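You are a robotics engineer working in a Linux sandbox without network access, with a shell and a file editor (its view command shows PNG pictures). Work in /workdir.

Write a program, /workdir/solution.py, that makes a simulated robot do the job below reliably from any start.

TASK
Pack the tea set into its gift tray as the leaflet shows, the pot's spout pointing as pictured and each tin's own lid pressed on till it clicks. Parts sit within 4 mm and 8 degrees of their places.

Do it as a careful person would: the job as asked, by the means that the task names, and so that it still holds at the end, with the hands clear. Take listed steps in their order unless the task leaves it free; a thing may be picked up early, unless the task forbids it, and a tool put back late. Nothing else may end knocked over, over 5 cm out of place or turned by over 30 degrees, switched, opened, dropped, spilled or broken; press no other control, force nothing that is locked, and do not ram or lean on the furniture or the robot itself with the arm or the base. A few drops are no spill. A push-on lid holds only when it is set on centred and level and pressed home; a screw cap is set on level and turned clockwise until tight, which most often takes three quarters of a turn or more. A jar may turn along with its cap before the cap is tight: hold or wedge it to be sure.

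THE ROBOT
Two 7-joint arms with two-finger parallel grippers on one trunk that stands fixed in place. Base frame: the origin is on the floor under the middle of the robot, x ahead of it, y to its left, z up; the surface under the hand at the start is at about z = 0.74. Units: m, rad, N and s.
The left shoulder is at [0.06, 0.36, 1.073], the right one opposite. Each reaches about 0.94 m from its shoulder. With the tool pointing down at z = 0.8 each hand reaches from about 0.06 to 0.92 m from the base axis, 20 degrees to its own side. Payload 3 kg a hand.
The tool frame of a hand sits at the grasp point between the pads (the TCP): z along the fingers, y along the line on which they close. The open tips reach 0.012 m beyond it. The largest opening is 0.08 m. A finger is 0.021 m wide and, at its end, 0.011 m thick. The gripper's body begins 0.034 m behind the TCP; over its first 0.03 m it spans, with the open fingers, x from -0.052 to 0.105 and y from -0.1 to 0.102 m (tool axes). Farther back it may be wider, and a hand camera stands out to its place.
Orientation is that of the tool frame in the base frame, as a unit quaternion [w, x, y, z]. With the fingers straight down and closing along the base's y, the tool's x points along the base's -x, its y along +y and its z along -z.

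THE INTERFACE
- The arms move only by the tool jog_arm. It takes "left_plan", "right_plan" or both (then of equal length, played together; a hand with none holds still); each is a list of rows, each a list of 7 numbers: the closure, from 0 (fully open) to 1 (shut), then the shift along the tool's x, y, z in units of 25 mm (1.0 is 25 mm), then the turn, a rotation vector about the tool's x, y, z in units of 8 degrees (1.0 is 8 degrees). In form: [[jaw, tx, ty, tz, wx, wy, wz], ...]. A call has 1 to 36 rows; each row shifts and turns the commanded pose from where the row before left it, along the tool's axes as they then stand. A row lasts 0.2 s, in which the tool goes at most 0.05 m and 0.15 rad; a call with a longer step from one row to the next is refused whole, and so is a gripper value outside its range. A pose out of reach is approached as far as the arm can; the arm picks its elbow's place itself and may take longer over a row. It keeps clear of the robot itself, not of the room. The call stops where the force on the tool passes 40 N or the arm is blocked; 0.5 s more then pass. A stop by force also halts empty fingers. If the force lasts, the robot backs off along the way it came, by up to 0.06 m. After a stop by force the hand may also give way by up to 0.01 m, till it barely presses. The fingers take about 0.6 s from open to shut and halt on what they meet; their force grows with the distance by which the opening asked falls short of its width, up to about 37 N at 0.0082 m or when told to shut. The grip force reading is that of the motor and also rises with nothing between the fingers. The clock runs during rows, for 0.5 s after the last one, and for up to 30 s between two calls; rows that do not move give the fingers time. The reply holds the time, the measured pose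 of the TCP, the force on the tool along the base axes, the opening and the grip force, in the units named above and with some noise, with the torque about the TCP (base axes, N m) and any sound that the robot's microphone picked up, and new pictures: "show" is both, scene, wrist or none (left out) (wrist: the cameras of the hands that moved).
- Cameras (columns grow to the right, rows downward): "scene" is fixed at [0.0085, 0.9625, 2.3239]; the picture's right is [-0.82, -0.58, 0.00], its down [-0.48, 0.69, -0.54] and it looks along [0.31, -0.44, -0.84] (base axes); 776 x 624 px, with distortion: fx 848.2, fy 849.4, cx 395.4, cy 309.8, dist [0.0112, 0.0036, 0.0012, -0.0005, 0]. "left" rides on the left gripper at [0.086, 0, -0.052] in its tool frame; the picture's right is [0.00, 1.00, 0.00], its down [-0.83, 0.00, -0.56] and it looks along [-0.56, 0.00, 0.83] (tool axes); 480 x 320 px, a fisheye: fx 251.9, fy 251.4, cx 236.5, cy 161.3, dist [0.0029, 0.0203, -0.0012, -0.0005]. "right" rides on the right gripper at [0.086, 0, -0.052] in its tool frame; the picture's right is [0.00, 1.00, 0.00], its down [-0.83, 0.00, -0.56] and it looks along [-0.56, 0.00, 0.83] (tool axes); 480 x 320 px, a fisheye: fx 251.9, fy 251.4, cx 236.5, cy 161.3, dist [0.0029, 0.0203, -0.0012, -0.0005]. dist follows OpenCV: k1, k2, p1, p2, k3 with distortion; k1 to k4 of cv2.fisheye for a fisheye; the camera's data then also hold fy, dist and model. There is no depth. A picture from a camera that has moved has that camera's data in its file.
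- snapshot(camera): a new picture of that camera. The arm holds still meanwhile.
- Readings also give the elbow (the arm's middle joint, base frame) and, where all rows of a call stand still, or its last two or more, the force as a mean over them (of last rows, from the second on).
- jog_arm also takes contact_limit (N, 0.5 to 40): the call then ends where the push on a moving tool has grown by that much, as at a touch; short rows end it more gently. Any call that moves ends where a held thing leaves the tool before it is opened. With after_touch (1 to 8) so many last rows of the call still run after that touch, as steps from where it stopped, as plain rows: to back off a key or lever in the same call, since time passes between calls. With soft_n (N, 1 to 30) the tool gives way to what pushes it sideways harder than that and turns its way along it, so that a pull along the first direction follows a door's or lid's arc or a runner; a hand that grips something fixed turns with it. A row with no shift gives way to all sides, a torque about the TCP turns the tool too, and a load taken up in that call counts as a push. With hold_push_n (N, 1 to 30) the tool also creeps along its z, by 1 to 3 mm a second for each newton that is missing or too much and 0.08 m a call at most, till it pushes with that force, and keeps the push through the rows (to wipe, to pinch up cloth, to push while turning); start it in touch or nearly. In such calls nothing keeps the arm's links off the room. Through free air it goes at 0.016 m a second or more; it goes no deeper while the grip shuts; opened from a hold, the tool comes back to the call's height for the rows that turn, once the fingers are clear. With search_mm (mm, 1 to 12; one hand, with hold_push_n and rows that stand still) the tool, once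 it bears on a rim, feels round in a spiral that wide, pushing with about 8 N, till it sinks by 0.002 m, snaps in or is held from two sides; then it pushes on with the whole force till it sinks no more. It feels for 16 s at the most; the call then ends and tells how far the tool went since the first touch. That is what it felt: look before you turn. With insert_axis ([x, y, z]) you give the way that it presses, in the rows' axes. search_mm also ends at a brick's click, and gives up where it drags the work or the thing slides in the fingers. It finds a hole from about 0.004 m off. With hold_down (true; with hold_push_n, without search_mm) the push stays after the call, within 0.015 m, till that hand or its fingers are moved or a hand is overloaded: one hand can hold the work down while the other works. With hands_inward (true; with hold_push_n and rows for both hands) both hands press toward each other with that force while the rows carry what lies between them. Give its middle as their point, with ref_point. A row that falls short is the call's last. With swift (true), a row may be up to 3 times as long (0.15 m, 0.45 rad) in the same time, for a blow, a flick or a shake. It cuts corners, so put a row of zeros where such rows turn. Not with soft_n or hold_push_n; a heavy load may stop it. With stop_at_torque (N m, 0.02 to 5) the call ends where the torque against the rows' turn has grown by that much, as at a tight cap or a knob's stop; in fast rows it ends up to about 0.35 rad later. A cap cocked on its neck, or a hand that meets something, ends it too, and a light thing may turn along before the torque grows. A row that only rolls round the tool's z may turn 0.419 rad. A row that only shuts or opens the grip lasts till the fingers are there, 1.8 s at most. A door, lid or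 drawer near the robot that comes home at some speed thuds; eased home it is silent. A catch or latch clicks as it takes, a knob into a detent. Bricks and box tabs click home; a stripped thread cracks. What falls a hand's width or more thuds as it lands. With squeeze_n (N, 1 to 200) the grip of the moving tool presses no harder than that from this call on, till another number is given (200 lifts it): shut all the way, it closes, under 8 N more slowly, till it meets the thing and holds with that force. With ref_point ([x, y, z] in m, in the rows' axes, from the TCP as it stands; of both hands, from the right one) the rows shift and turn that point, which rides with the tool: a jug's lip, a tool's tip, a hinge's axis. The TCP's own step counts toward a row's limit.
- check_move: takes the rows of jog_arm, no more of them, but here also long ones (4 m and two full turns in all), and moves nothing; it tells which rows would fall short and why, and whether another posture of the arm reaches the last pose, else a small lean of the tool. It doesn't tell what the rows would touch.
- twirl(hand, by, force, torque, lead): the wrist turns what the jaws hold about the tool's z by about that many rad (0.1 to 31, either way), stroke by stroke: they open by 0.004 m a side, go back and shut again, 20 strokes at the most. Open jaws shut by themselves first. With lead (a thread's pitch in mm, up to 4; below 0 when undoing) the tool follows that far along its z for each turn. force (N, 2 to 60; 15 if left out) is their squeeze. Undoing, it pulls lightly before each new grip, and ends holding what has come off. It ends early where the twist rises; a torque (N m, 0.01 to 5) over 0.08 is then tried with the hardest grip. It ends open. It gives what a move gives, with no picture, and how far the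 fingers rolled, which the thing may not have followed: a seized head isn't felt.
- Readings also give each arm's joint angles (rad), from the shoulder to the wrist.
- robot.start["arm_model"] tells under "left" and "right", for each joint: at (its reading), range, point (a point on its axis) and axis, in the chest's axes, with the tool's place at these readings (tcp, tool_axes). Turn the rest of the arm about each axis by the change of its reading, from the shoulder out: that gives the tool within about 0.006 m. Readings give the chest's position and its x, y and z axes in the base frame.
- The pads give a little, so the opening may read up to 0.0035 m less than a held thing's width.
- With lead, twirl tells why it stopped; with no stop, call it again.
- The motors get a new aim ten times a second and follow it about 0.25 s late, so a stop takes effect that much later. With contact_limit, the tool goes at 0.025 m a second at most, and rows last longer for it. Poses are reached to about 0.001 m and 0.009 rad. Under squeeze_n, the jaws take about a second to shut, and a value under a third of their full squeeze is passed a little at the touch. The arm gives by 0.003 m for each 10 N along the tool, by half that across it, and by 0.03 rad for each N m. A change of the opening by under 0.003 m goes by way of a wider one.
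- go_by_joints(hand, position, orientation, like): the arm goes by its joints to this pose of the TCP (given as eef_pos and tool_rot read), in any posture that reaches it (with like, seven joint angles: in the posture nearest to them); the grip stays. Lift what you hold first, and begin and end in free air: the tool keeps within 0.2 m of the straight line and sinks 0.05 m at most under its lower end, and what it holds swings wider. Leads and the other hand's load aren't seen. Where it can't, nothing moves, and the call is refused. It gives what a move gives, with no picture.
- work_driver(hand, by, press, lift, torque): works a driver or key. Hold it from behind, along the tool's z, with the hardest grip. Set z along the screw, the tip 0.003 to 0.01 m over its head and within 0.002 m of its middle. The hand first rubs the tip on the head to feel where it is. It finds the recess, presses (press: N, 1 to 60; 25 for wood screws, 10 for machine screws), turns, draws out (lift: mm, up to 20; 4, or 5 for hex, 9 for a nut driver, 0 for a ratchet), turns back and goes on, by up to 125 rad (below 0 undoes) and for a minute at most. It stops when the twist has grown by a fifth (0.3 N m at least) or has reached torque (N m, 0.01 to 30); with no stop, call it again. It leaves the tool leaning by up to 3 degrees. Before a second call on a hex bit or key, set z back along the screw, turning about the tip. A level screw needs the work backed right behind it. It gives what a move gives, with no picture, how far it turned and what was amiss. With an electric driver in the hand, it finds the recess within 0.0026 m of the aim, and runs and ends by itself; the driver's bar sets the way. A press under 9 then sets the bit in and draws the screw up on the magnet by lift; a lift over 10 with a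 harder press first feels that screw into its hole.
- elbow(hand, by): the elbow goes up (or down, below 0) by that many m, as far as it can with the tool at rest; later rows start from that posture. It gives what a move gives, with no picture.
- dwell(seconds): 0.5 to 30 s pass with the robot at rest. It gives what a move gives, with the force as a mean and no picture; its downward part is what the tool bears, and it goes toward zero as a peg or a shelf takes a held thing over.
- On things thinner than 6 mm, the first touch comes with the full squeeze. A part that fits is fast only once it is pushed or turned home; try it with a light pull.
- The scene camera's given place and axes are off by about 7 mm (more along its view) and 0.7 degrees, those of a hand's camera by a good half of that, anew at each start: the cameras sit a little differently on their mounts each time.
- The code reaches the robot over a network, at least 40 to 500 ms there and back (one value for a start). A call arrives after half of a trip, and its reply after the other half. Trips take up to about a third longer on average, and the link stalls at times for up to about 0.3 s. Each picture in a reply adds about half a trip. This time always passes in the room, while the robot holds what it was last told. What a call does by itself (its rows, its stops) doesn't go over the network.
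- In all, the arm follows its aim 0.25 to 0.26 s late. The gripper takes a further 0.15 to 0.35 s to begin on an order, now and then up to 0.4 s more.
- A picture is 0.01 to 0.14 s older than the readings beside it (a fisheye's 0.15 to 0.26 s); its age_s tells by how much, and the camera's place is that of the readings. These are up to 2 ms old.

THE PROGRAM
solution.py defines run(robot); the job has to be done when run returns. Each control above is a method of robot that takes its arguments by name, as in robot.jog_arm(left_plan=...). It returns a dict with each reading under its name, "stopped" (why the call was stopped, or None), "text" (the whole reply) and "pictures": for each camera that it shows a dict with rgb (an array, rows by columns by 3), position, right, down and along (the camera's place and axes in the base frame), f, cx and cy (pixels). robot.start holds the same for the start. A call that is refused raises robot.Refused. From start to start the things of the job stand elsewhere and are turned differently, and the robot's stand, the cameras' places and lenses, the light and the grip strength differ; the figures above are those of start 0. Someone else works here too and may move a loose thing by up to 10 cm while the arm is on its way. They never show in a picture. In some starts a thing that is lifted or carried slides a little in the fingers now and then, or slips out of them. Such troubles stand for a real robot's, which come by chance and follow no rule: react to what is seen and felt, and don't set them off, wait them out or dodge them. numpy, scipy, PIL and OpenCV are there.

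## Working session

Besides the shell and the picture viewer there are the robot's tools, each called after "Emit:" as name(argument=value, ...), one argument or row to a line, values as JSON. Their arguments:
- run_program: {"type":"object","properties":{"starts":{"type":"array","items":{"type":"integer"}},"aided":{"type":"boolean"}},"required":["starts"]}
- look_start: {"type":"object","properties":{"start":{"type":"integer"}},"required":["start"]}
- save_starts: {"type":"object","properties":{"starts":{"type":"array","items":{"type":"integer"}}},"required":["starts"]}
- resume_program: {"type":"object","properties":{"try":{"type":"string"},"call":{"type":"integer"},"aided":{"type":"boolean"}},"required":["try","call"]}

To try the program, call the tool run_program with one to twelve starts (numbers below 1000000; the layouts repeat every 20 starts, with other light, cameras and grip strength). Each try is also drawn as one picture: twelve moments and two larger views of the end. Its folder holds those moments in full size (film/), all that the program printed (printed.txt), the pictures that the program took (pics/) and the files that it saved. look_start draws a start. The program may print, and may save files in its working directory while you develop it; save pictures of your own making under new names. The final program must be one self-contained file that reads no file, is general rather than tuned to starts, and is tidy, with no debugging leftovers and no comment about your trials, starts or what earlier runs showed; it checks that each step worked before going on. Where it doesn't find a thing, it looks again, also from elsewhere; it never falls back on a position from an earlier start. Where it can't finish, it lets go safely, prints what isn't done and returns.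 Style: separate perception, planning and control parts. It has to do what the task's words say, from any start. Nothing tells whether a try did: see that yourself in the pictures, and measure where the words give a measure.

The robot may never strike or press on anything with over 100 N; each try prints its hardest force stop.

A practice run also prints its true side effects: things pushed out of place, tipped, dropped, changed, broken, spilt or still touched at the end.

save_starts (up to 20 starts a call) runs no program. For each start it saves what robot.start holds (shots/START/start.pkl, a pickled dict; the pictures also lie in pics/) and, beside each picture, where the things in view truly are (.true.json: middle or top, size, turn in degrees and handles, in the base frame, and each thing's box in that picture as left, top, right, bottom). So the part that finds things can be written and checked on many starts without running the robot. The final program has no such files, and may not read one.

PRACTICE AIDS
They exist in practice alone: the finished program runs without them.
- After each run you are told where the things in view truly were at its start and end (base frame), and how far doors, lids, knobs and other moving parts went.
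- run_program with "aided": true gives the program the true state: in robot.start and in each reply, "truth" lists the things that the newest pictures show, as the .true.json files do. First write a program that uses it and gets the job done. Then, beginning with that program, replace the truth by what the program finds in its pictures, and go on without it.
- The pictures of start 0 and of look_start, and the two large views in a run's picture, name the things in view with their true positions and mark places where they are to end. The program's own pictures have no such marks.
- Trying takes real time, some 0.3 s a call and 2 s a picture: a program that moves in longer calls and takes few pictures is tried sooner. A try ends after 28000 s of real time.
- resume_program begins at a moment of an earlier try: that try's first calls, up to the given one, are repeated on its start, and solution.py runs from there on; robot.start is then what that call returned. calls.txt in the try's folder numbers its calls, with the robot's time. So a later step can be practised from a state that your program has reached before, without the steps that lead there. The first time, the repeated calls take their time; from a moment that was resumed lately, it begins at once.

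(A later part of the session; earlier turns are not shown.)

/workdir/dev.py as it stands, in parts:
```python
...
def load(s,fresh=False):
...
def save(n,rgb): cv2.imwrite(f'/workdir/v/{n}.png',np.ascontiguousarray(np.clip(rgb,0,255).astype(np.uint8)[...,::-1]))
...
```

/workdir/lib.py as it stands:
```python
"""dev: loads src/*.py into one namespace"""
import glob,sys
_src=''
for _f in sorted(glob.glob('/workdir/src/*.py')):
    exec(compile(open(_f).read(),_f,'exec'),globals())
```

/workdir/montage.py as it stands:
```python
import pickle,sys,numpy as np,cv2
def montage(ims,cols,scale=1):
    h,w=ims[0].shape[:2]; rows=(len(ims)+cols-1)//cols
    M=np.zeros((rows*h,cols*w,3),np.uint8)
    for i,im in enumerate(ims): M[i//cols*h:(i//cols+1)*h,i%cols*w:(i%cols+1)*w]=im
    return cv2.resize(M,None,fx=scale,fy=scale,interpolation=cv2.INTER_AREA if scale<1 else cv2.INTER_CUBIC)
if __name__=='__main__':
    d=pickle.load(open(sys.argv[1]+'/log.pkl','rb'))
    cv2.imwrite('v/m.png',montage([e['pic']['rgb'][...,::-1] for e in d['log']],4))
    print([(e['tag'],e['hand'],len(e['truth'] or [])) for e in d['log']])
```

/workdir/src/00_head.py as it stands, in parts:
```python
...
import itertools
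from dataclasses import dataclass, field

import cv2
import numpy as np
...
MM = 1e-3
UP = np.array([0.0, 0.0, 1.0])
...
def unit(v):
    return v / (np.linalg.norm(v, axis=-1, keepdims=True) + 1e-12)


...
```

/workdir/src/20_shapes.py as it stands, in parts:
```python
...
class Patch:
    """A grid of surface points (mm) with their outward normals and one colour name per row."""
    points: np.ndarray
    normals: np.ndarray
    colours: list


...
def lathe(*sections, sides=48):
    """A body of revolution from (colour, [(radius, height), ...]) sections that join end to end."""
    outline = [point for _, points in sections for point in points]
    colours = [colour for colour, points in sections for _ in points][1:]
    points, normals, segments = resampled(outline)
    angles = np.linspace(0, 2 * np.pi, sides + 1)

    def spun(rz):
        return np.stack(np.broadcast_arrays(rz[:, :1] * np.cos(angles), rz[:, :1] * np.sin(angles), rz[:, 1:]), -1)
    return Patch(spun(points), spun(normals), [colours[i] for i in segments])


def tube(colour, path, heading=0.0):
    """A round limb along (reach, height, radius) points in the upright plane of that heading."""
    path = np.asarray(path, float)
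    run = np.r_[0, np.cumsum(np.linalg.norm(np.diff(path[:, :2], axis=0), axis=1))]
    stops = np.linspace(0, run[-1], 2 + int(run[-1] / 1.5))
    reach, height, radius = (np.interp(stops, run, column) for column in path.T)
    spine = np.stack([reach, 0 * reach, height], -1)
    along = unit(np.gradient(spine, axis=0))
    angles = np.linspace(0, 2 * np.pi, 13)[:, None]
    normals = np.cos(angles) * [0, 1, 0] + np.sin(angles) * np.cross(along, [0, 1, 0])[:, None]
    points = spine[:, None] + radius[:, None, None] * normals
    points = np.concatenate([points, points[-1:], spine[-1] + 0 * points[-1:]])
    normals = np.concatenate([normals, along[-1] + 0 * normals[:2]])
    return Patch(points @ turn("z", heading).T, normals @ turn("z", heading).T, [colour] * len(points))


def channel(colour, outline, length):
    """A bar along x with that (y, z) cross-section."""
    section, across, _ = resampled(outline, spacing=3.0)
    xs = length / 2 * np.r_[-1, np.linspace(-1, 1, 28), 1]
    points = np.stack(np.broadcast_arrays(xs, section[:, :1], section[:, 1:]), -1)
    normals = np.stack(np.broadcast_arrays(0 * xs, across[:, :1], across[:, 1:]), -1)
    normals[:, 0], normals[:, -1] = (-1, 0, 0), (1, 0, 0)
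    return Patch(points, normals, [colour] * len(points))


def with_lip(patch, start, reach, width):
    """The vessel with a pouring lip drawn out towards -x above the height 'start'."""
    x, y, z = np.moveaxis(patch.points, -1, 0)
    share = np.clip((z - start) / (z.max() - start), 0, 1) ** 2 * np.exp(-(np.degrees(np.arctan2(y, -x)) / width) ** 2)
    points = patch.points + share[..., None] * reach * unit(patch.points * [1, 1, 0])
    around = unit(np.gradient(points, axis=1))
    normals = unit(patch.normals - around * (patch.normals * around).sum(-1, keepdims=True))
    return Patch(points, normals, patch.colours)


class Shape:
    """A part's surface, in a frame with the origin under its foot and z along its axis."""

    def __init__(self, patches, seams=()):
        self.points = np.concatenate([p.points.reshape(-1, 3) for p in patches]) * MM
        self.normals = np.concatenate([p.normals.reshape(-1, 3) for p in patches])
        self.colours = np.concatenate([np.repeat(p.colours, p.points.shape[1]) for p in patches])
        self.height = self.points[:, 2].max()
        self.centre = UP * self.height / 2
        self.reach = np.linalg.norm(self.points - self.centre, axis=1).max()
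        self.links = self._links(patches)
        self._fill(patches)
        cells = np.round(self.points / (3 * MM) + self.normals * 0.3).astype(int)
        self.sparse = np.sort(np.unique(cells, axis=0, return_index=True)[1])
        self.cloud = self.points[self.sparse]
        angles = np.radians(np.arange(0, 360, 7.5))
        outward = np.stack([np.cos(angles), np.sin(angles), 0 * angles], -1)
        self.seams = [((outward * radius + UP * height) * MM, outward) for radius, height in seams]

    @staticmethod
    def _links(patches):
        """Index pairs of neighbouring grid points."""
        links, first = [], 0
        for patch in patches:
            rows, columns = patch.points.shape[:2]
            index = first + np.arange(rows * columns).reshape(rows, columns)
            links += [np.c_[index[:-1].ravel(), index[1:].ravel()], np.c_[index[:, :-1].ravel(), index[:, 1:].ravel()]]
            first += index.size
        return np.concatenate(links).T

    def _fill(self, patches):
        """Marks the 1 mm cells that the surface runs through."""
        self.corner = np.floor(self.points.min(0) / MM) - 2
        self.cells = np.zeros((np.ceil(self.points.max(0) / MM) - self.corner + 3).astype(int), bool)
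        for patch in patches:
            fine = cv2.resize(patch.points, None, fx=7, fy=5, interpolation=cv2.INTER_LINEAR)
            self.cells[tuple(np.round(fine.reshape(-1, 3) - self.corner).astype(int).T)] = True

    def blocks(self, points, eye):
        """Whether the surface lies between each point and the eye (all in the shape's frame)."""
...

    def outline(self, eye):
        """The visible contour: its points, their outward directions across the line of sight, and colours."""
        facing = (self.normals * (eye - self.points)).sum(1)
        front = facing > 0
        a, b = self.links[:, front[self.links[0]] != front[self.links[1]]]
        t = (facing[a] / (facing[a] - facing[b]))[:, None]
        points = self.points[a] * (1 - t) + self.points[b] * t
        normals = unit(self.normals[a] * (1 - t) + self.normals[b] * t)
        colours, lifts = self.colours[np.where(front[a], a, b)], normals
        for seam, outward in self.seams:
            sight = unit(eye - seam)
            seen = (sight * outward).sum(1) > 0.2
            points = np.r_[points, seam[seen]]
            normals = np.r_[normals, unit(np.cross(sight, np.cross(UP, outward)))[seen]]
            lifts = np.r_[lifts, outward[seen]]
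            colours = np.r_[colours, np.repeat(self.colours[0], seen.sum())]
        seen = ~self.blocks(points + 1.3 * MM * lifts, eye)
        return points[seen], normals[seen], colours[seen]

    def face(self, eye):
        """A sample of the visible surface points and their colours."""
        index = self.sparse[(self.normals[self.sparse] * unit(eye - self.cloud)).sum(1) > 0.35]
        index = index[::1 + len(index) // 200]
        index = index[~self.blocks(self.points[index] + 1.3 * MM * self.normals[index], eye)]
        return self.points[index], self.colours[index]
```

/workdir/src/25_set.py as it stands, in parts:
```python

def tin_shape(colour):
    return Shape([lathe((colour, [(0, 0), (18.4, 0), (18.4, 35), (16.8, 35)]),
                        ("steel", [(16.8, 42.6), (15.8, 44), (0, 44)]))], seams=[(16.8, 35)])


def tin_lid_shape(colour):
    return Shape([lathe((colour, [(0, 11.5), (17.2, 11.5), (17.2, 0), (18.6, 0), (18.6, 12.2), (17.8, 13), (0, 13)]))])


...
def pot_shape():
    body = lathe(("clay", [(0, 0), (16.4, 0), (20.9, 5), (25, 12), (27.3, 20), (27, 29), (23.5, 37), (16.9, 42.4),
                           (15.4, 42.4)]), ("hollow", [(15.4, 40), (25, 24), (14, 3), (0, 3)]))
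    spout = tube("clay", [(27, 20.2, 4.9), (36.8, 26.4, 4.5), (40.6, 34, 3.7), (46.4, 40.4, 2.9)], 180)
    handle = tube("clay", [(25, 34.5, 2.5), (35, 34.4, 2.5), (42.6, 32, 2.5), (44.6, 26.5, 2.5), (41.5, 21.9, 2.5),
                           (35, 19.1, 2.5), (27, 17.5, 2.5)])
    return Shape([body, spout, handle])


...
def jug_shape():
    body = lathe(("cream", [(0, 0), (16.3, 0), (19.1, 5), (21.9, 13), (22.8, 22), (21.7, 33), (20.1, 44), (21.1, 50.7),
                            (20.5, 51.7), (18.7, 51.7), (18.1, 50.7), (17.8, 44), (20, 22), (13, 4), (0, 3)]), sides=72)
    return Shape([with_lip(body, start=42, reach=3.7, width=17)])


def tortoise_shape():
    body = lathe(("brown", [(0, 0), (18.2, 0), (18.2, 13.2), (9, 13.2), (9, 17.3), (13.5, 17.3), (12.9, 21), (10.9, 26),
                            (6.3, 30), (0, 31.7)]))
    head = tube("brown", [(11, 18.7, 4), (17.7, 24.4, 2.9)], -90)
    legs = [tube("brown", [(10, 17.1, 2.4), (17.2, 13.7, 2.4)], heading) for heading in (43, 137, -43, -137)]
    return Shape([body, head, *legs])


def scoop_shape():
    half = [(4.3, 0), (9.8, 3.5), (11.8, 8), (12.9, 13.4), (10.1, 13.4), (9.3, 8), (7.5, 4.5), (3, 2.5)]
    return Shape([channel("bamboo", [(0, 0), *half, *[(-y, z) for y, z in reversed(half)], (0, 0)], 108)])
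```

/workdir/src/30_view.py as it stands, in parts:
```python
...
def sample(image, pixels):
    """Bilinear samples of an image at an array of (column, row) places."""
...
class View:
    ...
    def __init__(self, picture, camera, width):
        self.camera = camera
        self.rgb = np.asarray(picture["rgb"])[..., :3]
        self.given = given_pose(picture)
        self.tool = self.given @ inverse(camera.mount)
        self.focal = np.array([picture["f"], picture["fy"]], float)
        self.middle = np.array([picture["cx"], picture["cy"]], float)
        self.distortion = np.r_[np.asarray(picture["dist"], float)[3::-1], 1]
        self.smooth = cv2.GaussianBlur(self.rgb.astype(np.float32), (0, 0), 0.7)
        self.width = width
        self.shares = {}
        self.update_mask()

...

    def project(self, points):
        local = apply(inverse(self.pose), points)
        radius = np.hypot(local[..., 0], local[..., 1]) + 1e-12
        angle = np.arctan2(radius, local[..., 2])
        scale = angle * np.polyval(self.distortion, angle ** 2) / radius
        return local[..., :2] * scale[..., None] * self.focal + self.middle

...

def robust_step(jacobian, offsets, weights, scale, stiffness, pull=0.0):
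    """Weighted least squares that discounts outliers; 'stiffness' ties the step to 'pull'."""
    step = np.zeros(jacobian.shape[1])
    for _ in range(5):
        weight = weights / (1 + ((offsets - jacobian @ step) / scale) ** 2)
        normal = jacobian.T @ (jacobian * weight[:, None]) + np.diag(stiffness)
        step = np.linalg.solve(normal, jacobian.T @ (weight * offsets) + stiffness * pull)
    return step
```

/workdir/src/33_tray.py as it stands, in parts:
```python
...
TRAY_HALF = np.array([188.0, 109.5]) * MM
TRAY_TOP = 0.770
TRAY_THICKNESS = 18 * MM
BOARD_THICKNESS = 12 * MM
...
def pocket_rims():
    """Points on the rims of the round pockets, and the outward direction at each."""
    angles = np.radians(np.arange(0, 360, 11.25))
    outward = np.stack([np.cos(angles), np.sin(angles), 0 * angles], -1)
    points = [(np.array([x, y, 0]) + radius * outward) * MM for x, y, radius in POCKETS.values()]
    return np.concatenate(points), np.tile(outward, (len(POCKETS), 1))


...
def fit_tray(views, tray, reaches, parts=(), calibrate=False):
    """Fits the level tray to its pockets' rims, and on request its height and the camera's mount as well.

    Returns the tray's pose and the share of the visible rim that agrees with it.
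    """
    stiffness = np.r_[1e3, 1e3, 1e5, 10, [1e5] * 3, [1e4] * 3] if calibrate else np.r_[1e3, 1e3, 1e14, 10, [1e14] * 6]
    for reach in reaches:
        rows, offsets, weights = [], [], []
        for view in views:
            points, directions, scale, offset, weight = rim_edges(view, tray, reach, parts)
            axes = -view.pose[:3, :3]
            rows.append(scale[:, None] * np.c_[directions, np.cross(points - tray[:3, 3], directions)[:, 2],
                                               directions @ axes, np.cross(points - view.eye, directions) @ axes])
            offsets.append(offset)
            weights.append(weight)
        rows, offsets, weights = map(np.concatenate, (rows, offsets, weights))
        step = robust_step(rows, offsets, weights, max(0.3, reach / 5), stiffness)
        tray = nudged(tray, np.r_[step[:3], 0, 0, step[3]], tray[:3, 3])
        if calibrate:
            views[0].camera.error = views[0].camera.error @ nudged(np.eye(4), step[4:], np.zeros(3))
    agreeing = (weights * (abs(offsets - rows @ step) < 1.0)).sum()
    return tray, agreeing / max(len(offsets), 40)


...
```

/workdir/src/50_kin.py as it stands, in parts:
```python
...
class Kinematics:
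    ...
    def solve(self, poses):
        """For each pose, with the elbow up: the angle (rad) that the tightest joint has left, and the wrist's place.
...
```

View /workdir/v/m.png

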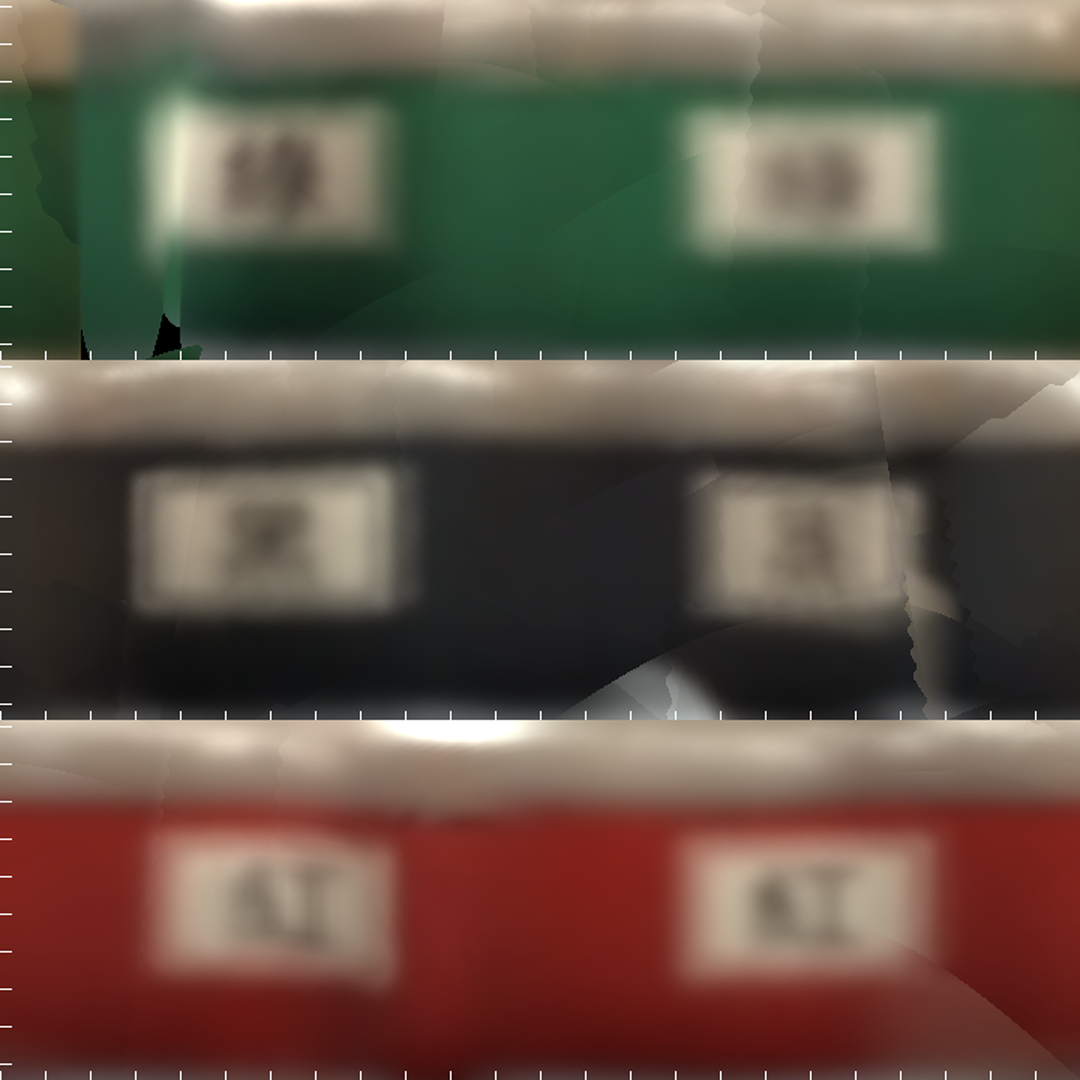

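```bash
cd /workdir; cat > col3.py <<'E'
from dev import *
C=pickle.load(open('cache/col.pkl','rb'))
for k,v in C.items():
    if k=='label': continue
    f=v[:,:3]; 
    if k in('board','wood','felt'): f=f[np.linalg.norm(f[:,:2]-np.median(f[:,:2],0),axis=1)<.2]
    m=np.median(f,0); u=unit(m[:2]); g=np.c_[f[:,:2]@u,f[:,:2]@[-u[1],u[0]],f[:,2]]
    lo,hi=np.percentile(g,16,axis=0),np.percentile(g,84,axis=0); c=(lo+hi)/2
    print(k,'hue %.0f'%np.degrees(np.arctan2(m[1],m[0])),'mid',c.round(2),'sd',((hi-lo)/2).round(3))
E
python col3.py
python - <<'E'
s=open('/workdir/src/20_shapes.py').read()
s=s.replace('''    """A grid of surface points (mm) with their outward normals and one colour name per row."""
    points: np.ndarray
    normals: np.ndarray
    colours: list
''','''    """A grid of surface points (mm) with their outward normals and their materials."""
    points: np.ndarray
    normals: np.ndarray
    materials: np.ndarray

    def __post_init__(self):
        self.materials = np.broadcast_to(self.materials, self.points.shape[:2]).astype(object)


@dataclass
class Seam:
    """Points (mm) where a material ends, the surface's normals there, and the directions out of the material."""
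    points: np.ndarray
    normals: np.ndarray
    across: np.ndarray
    material: str
''')
s=s.replace('''from (colour, [(radius''','''from (material, [(radius''')
s=s.replace('''    colours = [colour for colour, points in sections for _ in points][1:]''','''    materials = [material for material, points in sections for _ in points][1:]''')
s=s.replace("[colours[i] for i in segments])","[[materials[i]] for i in segments])")
s=s.replace("def tube(colour,","def tube(material,").replace("def channel(colour,","def channel(material,").replace("[colour] * len(points))","material)").replace("patch.colours)","patch.materials)")
a=s.index('class Shape:'); b=s.index('    @staticmethod\n    def _links')
s=s[:a]+'''class Shape:
    """A part's surface, in a frame with the origin under its foot and z along its axis.

    'period' is the turn about z after which it looks the same again, or None if it is round.
    """

    def __init__(self, patches, period=None, seams=()):
        self.period, self.seams = period, seams
        self.points = np.concatenate([p.points.reshape(-1, 3) for p in patches]) * MM
        self.normals = np.concatenate([p.normals.reshape(-1, 3) for p in patches])
        self.materials = np.array([MATERIAL_INDEX[name] for p in patches for name in p.materials.ravel()])
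        self.height = self.points[:, 2].max()
        self.centre = UP * self.height / 2
        self.reach = np.linalg.norm(self.points - self.centre, axis=1).max()
        self.links = self._links(patches)
        self._fill(patches)
        cells = np.round(self.points / (3 * MM) + self.normals * 0.3).astype(int)
        self.sparse = np.unique(cells, axis=0, return_index=True)[1]
        self.sparse = self.sparse[np.argsort(self.sparse * 0.618034 % 1)]
        self.cloud = self.points[self.sparse]

'''+s[b:]
a=s.index('    def outline(self')
s=s[:a]+'''    def outline(self, eye):
        """The visible contour: its points, their outward directions across the line of sight, and materials."""
        facing = (self.normals * (eye - self.points)).sum(1)
        front = facing > 0
        a, b = self.links[:, front[self.links[0]] != front[self.links[1]]]
        t = (facing[a] / (facing[a] - facing[b]))[:, None]
        points = self.points[a] * (1 - t) + self.points[b] * t
        directions = unit(self.normals[a] * (1 - t) + self.normals[b] * t)
        materials, normals = self.materials[np.where(front[a], a, b)], directions
        for seam in self.seams:
            sight = unit(eye - seam.points * MM)
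            seen = (sight * seam.normals).sum(1) > 0.25
            points = np.r_[points, seam.points[seen] * MM]
            directions = np.r_[directions, unit(np.cross(sight, np.cross(seam.across, seam.normals)))[seen]]
            normals = np.r_[normals, seam.normals[seen]]
            materials = np.r_[materials, np.full(seen.sum(), MATERIAL_INDEX[seam.material])]
        seen = ~self.blocks(points + 1.3 * MM * normals, eye)
        return points[seen], directions[seen], materials[seen]

    def face(self, eye, count=200):
        """A sample of the visible surface points and their materials."""
        index = self.sparse[(self.normals[self.sparse] * unit(eye - self.cloud)).sum(1) > 0.3][:count]
        index = index[~self.blocks(self.points[index] + 1.3 * MM * self.normals[index], eye)]
        return self.points[index], self.materials[index]
'''
open('/workdir/src/20_shapes.py','w').write(s)
s=open('/workdir/src/25_set.py').read()
a=s.index('def tin_shape'); b=s.index('def tin_lid_shape')
s=s[:a]+'''def radial(degrees):
    angles = np.radians(degrees)
    return np.stack([np.cos(angles), np.sin(angles), 0 * angles], -1)


def tin_shape(colour):
    """A coloured can with a bare neck and two opposite labels, which have the colour of the neck."""
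    body = lathe((colour, [(0, 0), (18.4, 0), (18.4, 35), (16.8, 35)]), ("steel", [(16.8, 42.6), (15.8, 44), (0, 44)]))
    x, y, z = np.moveaxis(body.points, -1, 0)
    body.materials[(abs(y) > abs(x) * 1.1) & (z > 13) & (z < 31.5)] = "steel"
    ring = radial(np.arange(0, 360, 7.5))
    sides = np.repeat(radial(np.array([48, 132, 228, 312])), 7, axis=0)
    away = np.cross(UP, sides) * np.repeat([-1, 1, -1, 1], 7)[:, None]
    seams = [Seam(16.8 * ring + 35 * UP, ring, np.tile(UP, (len(ring), 1)), colour),
             Seam(18.4 * sides + np.tile(np.linspace(15, 29.5, 7), 4)[:, None] * UP, sides, away, "steel")]
    return Shape([body], period=180, seams=seams)


'''+s[b:]
s=s.replace("Shape([body, spout, handle])","Shape([body, spout, handle], period=360)").replace("width=17)])","width=17)], period=360)").replace("Shape([body, head, *legs])","Shape([body, head, *legs], period=360)").replace("(0, 0)], 108)])","(0, 0)], 108)], period=180)")
open('/workdir/src/25_set.py','w').write(s)
E
```

```text
celadon hue -143 mid [ 0.35  0.01 -0.48] sd [0.08  0.019 0.36 ]
white hue -58 mid [ 0.07 -0.   -0.05] sd [0.026 0.01  0.334]
blue hue 126 mid [ 0.57 -0.01 -0.92] sd [0.196 0.063 0.415]
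hollow hue -16 mid [ 0.78 -0.02 -1.54] sd [0.218 0.075 0.461]
clay hue -24 mid [ 0.49  0.   -0.28] sd [0.058 0.022 0.227]
cream hue -66 mid [ 0.31 -0.   -0.08] sd [0.072 0.012 0.404]
steel hue -57 mid [ 0.15 -0.    0.05] sd [0.048 0.015 0.214]
green hue -150 mid [ 0.62  0.   -0.49] sd [0.136 0.027 0.207]
black hue -2 mid [ 0.04 -0.02 -0.96] sd [0.051 0.061 0.374]
bamboo hue -65 mid [ 0.62 -0.   -0.08] sd [0.079 0.018 0.158]
brown hue -19 mid [ 0.19 -0.   -0.48] sd [0.035 0.019 0.247]
red hue -7 mid [ 1.01  0.   -0.39] sd [0.174 0.039 0.245]
felt hue 1 mid [ 0.62  0.   -0.48] sd [0.054 0.02  0.226]
board hue 149 mid [0.01 0.   0.06] sd [0.015 0.01  0.177]
wood hue -56 mid [ 0.41 -0.    0.13] sd [0.035 0.016 0.197]
```

```bash
cd /workdir; cat > src/15_colour.py <<'E'


# ======================================================================================
# Perception: colours
# ======================================================================================

# Colours are judged against the grey board, on logarithmic scales. Each material has a hue (degrees), a saturation
# with its spread along and across that hue, and a brightness with its spread.
MATERIALS = {
    "board": (149, 0.01, 0.022, 0.015, 0.00, 0.28),
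    "wood": (-56, 0.41, 0.040, 0.018, 0.08, 0.28),
    "felt": (1, 0.60, 0.075, 0.025, -0.55, 0.35),
    "celadon": (-143, 0.35, 0.080, 0.022, -0.48, 0.40),
    "white": (-58, 0.07, 0.026, 0.015, -0.05, 0.45),
    "blue": (126, 0.57, 0.180, 0.060, -0.92, 0.45),
    "clay": (-24, 0.49, 0.065, 0.028, -0.36, 0.35),
    "hollow": (-16, 0.78, 0.220, 0.080, -1.70, 0.40),
    "cream": (-66, 0.31, 0.072, 0.017, -0.10, 0.45),
    "steel": (-57, 0.16, 0.045, 0.020, -0.05, 0.35),
    "red": (-7, 1.01, 0.170, 0.042, -0.42, 0.35),
    "green": (-150, 0.62, 0.136, 0.032, -0.55, 0.35),
    "black": (0, 0.03, 0.050, 0.050, -1.05, 0.33),
    "bamboo": (-65, 0.62, 0.080, 0.022, -0.12, 0.25),
    "brown": (-19, 0.19, 0.040, 0.024, -0.52, 0.35)}
MATERIAL_INDEX = {name: index for index, name in enumerate(MATERIALS)}


def material_shares(balanced):
    """For each material an image of how likely (0 to 255) each pixel shows it; 'balanced' is 1 on the board."""
    red, green, blue = np.moveaxis(np.log(balanced + 0.06), -1, 0)
    a, b, brightness = red - green, blue - green, np.log(balanced.mean(-1) + 0.06)
    odds = []
    for hue, saturation, along, across, bright, spread in MATERIALS.values():
        cos, sin = np.cos(np.radians(hue), dtype=np.float32), np.sin(np.radians(hue), dtype=np.float32)
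        distance = (((a * cos + b * sin - saturation) / along) ** 2 + ((b * cos - a * sin) / across) ** 2
                    + ((brightness - bright) / spread) ** 2)
        odds.append(np.square(np.square(1 / (1 + distance / 5))) / (along * across * spread))
    odds = np.array(odds)
    return (odds * (255 / (odds.sum(0) + 3))).astype(np.uint8)
E
python - <<'E'
s=open('/workdir/src/30_view.py').read()
s=s.replace("        self.shares = {}\n","")
s=s.replace('''    def project(self, points):''','''    @cached_property
    def balanced(self):
        return self.smooth / self.camera.grey.astype(np.float32)

    @cached_property
    def shares(self):
        return material_shares(self.balanced)

    def share(self, materials, pixels):
        """How likely (0 to 1) the pixels in each row show that row's material."""
        result = np.zeros(pixels.shape[:-1], np.float32)
        for material in np.unique(materials):
            result[materials == material] = sample(self.shares[material], pixels[materials == material]) / 255
        return result

    def project(self, points):''')
s=s.replace('''def robust_step(jacobian, offsets, weights, scale, stiffness, pull=0.0):
    """Weighted least squares that discounts outliers; 'stiffness' ties the step to 'pull'."""
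    step = np.zeros(jacobian.shape[1])
    for _ in range(5):
        weight = weights / (1 + ((offsets - jacobian @ step) / scale) ** 2)
        normal = jacobian.T @ (jacobian * weight[:, None]) + np.diag(stiffness)
        step = np.linalg.solve(normal, jacobian.T @ (weight * offsets) + stiffness * pull)
    return step''','''def robust_step(jacobian, offsets, weights, scale, stiffness, pull=0.0):
    """Weighted least squares that discounts outliers, with a prior given by its stiffness matrix and its pull."""
    step = np.zeros(jacobian.shape[1])
    for _ in range(5):
        weight = weights / (1 + ((offsets - jacobian @ step) / scale) ** 2)
        normal = jacobian.T @ (jacobian * weight[:, None]) + stiffness
        step = np.linalg.solve(normal, jacobian.T @ (weight * offsets) + pull)
    return step''')
open('/workdir/src/30_view.py','w').write(s)
s=open('/workdir/src/33_tray.py').read()
s=s.replace("max(0.3, reach / 5), stiffness)","max(0.3, reach / 5), np.diag(stiffness))").replace("TRAY_TOP = 0.770\n","TRAY_TOP = 0.7705\n")
s=s.replace('''    angles = np.radians(np.arange(0, 360, 11.25))
    outward = np.stack([np.cos(angles), np.sin(angles), 0 * angles], -1)
''','''    outward = radial(np.arange(0, 360, 11.25))
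''')
open('/workdir/src/33_tray.py','w').write(s)
s=open('/workdir/src/00_head.py').read()
s=s.replace("from dataclasses import dataclass, field\n","from dataclasses import dataclass, field\nfrom functools import cached_property\n")
open('/workdir/src/00_head.py','w').write(s)
E
cat > t5.py <<'E'
from dev import *
PAL=np.array([(110,110,120),(190,150,100),(110,20,50),(130,230,160),(255,255,255),(0,40,255),(230,100,50),(70,30,0),(255,240,150),(0,255,255),(255,0,0),(0,130,0),(20,20,20),(255,200,0),(200,0,200)])
def paint(v): return np.clip(np.einsum('mhw,mc->hwc',v.shares/255.,PAL),0,255).astype(np.uint8)
if __name__=='__main__':
    ims=[]
    for s,ks in ((0,(7,9,16,18)),(17,(7,9,-8,-6)),(14,(7,10,-9,-7))):
        V,cams,tray,q,T,d=load(s); t=time.time()
        ims+=[np.clip(V[k].balanced*110,0,255).astype(np.uint8) for k in ks]+[paint(V[k]) for k in ks]
    t=time.time(); V[0].shares; print(time.time()-t)
    save('m',montage(ims,4))
E
python t5.py
```

```text
0.04639387130737305
```

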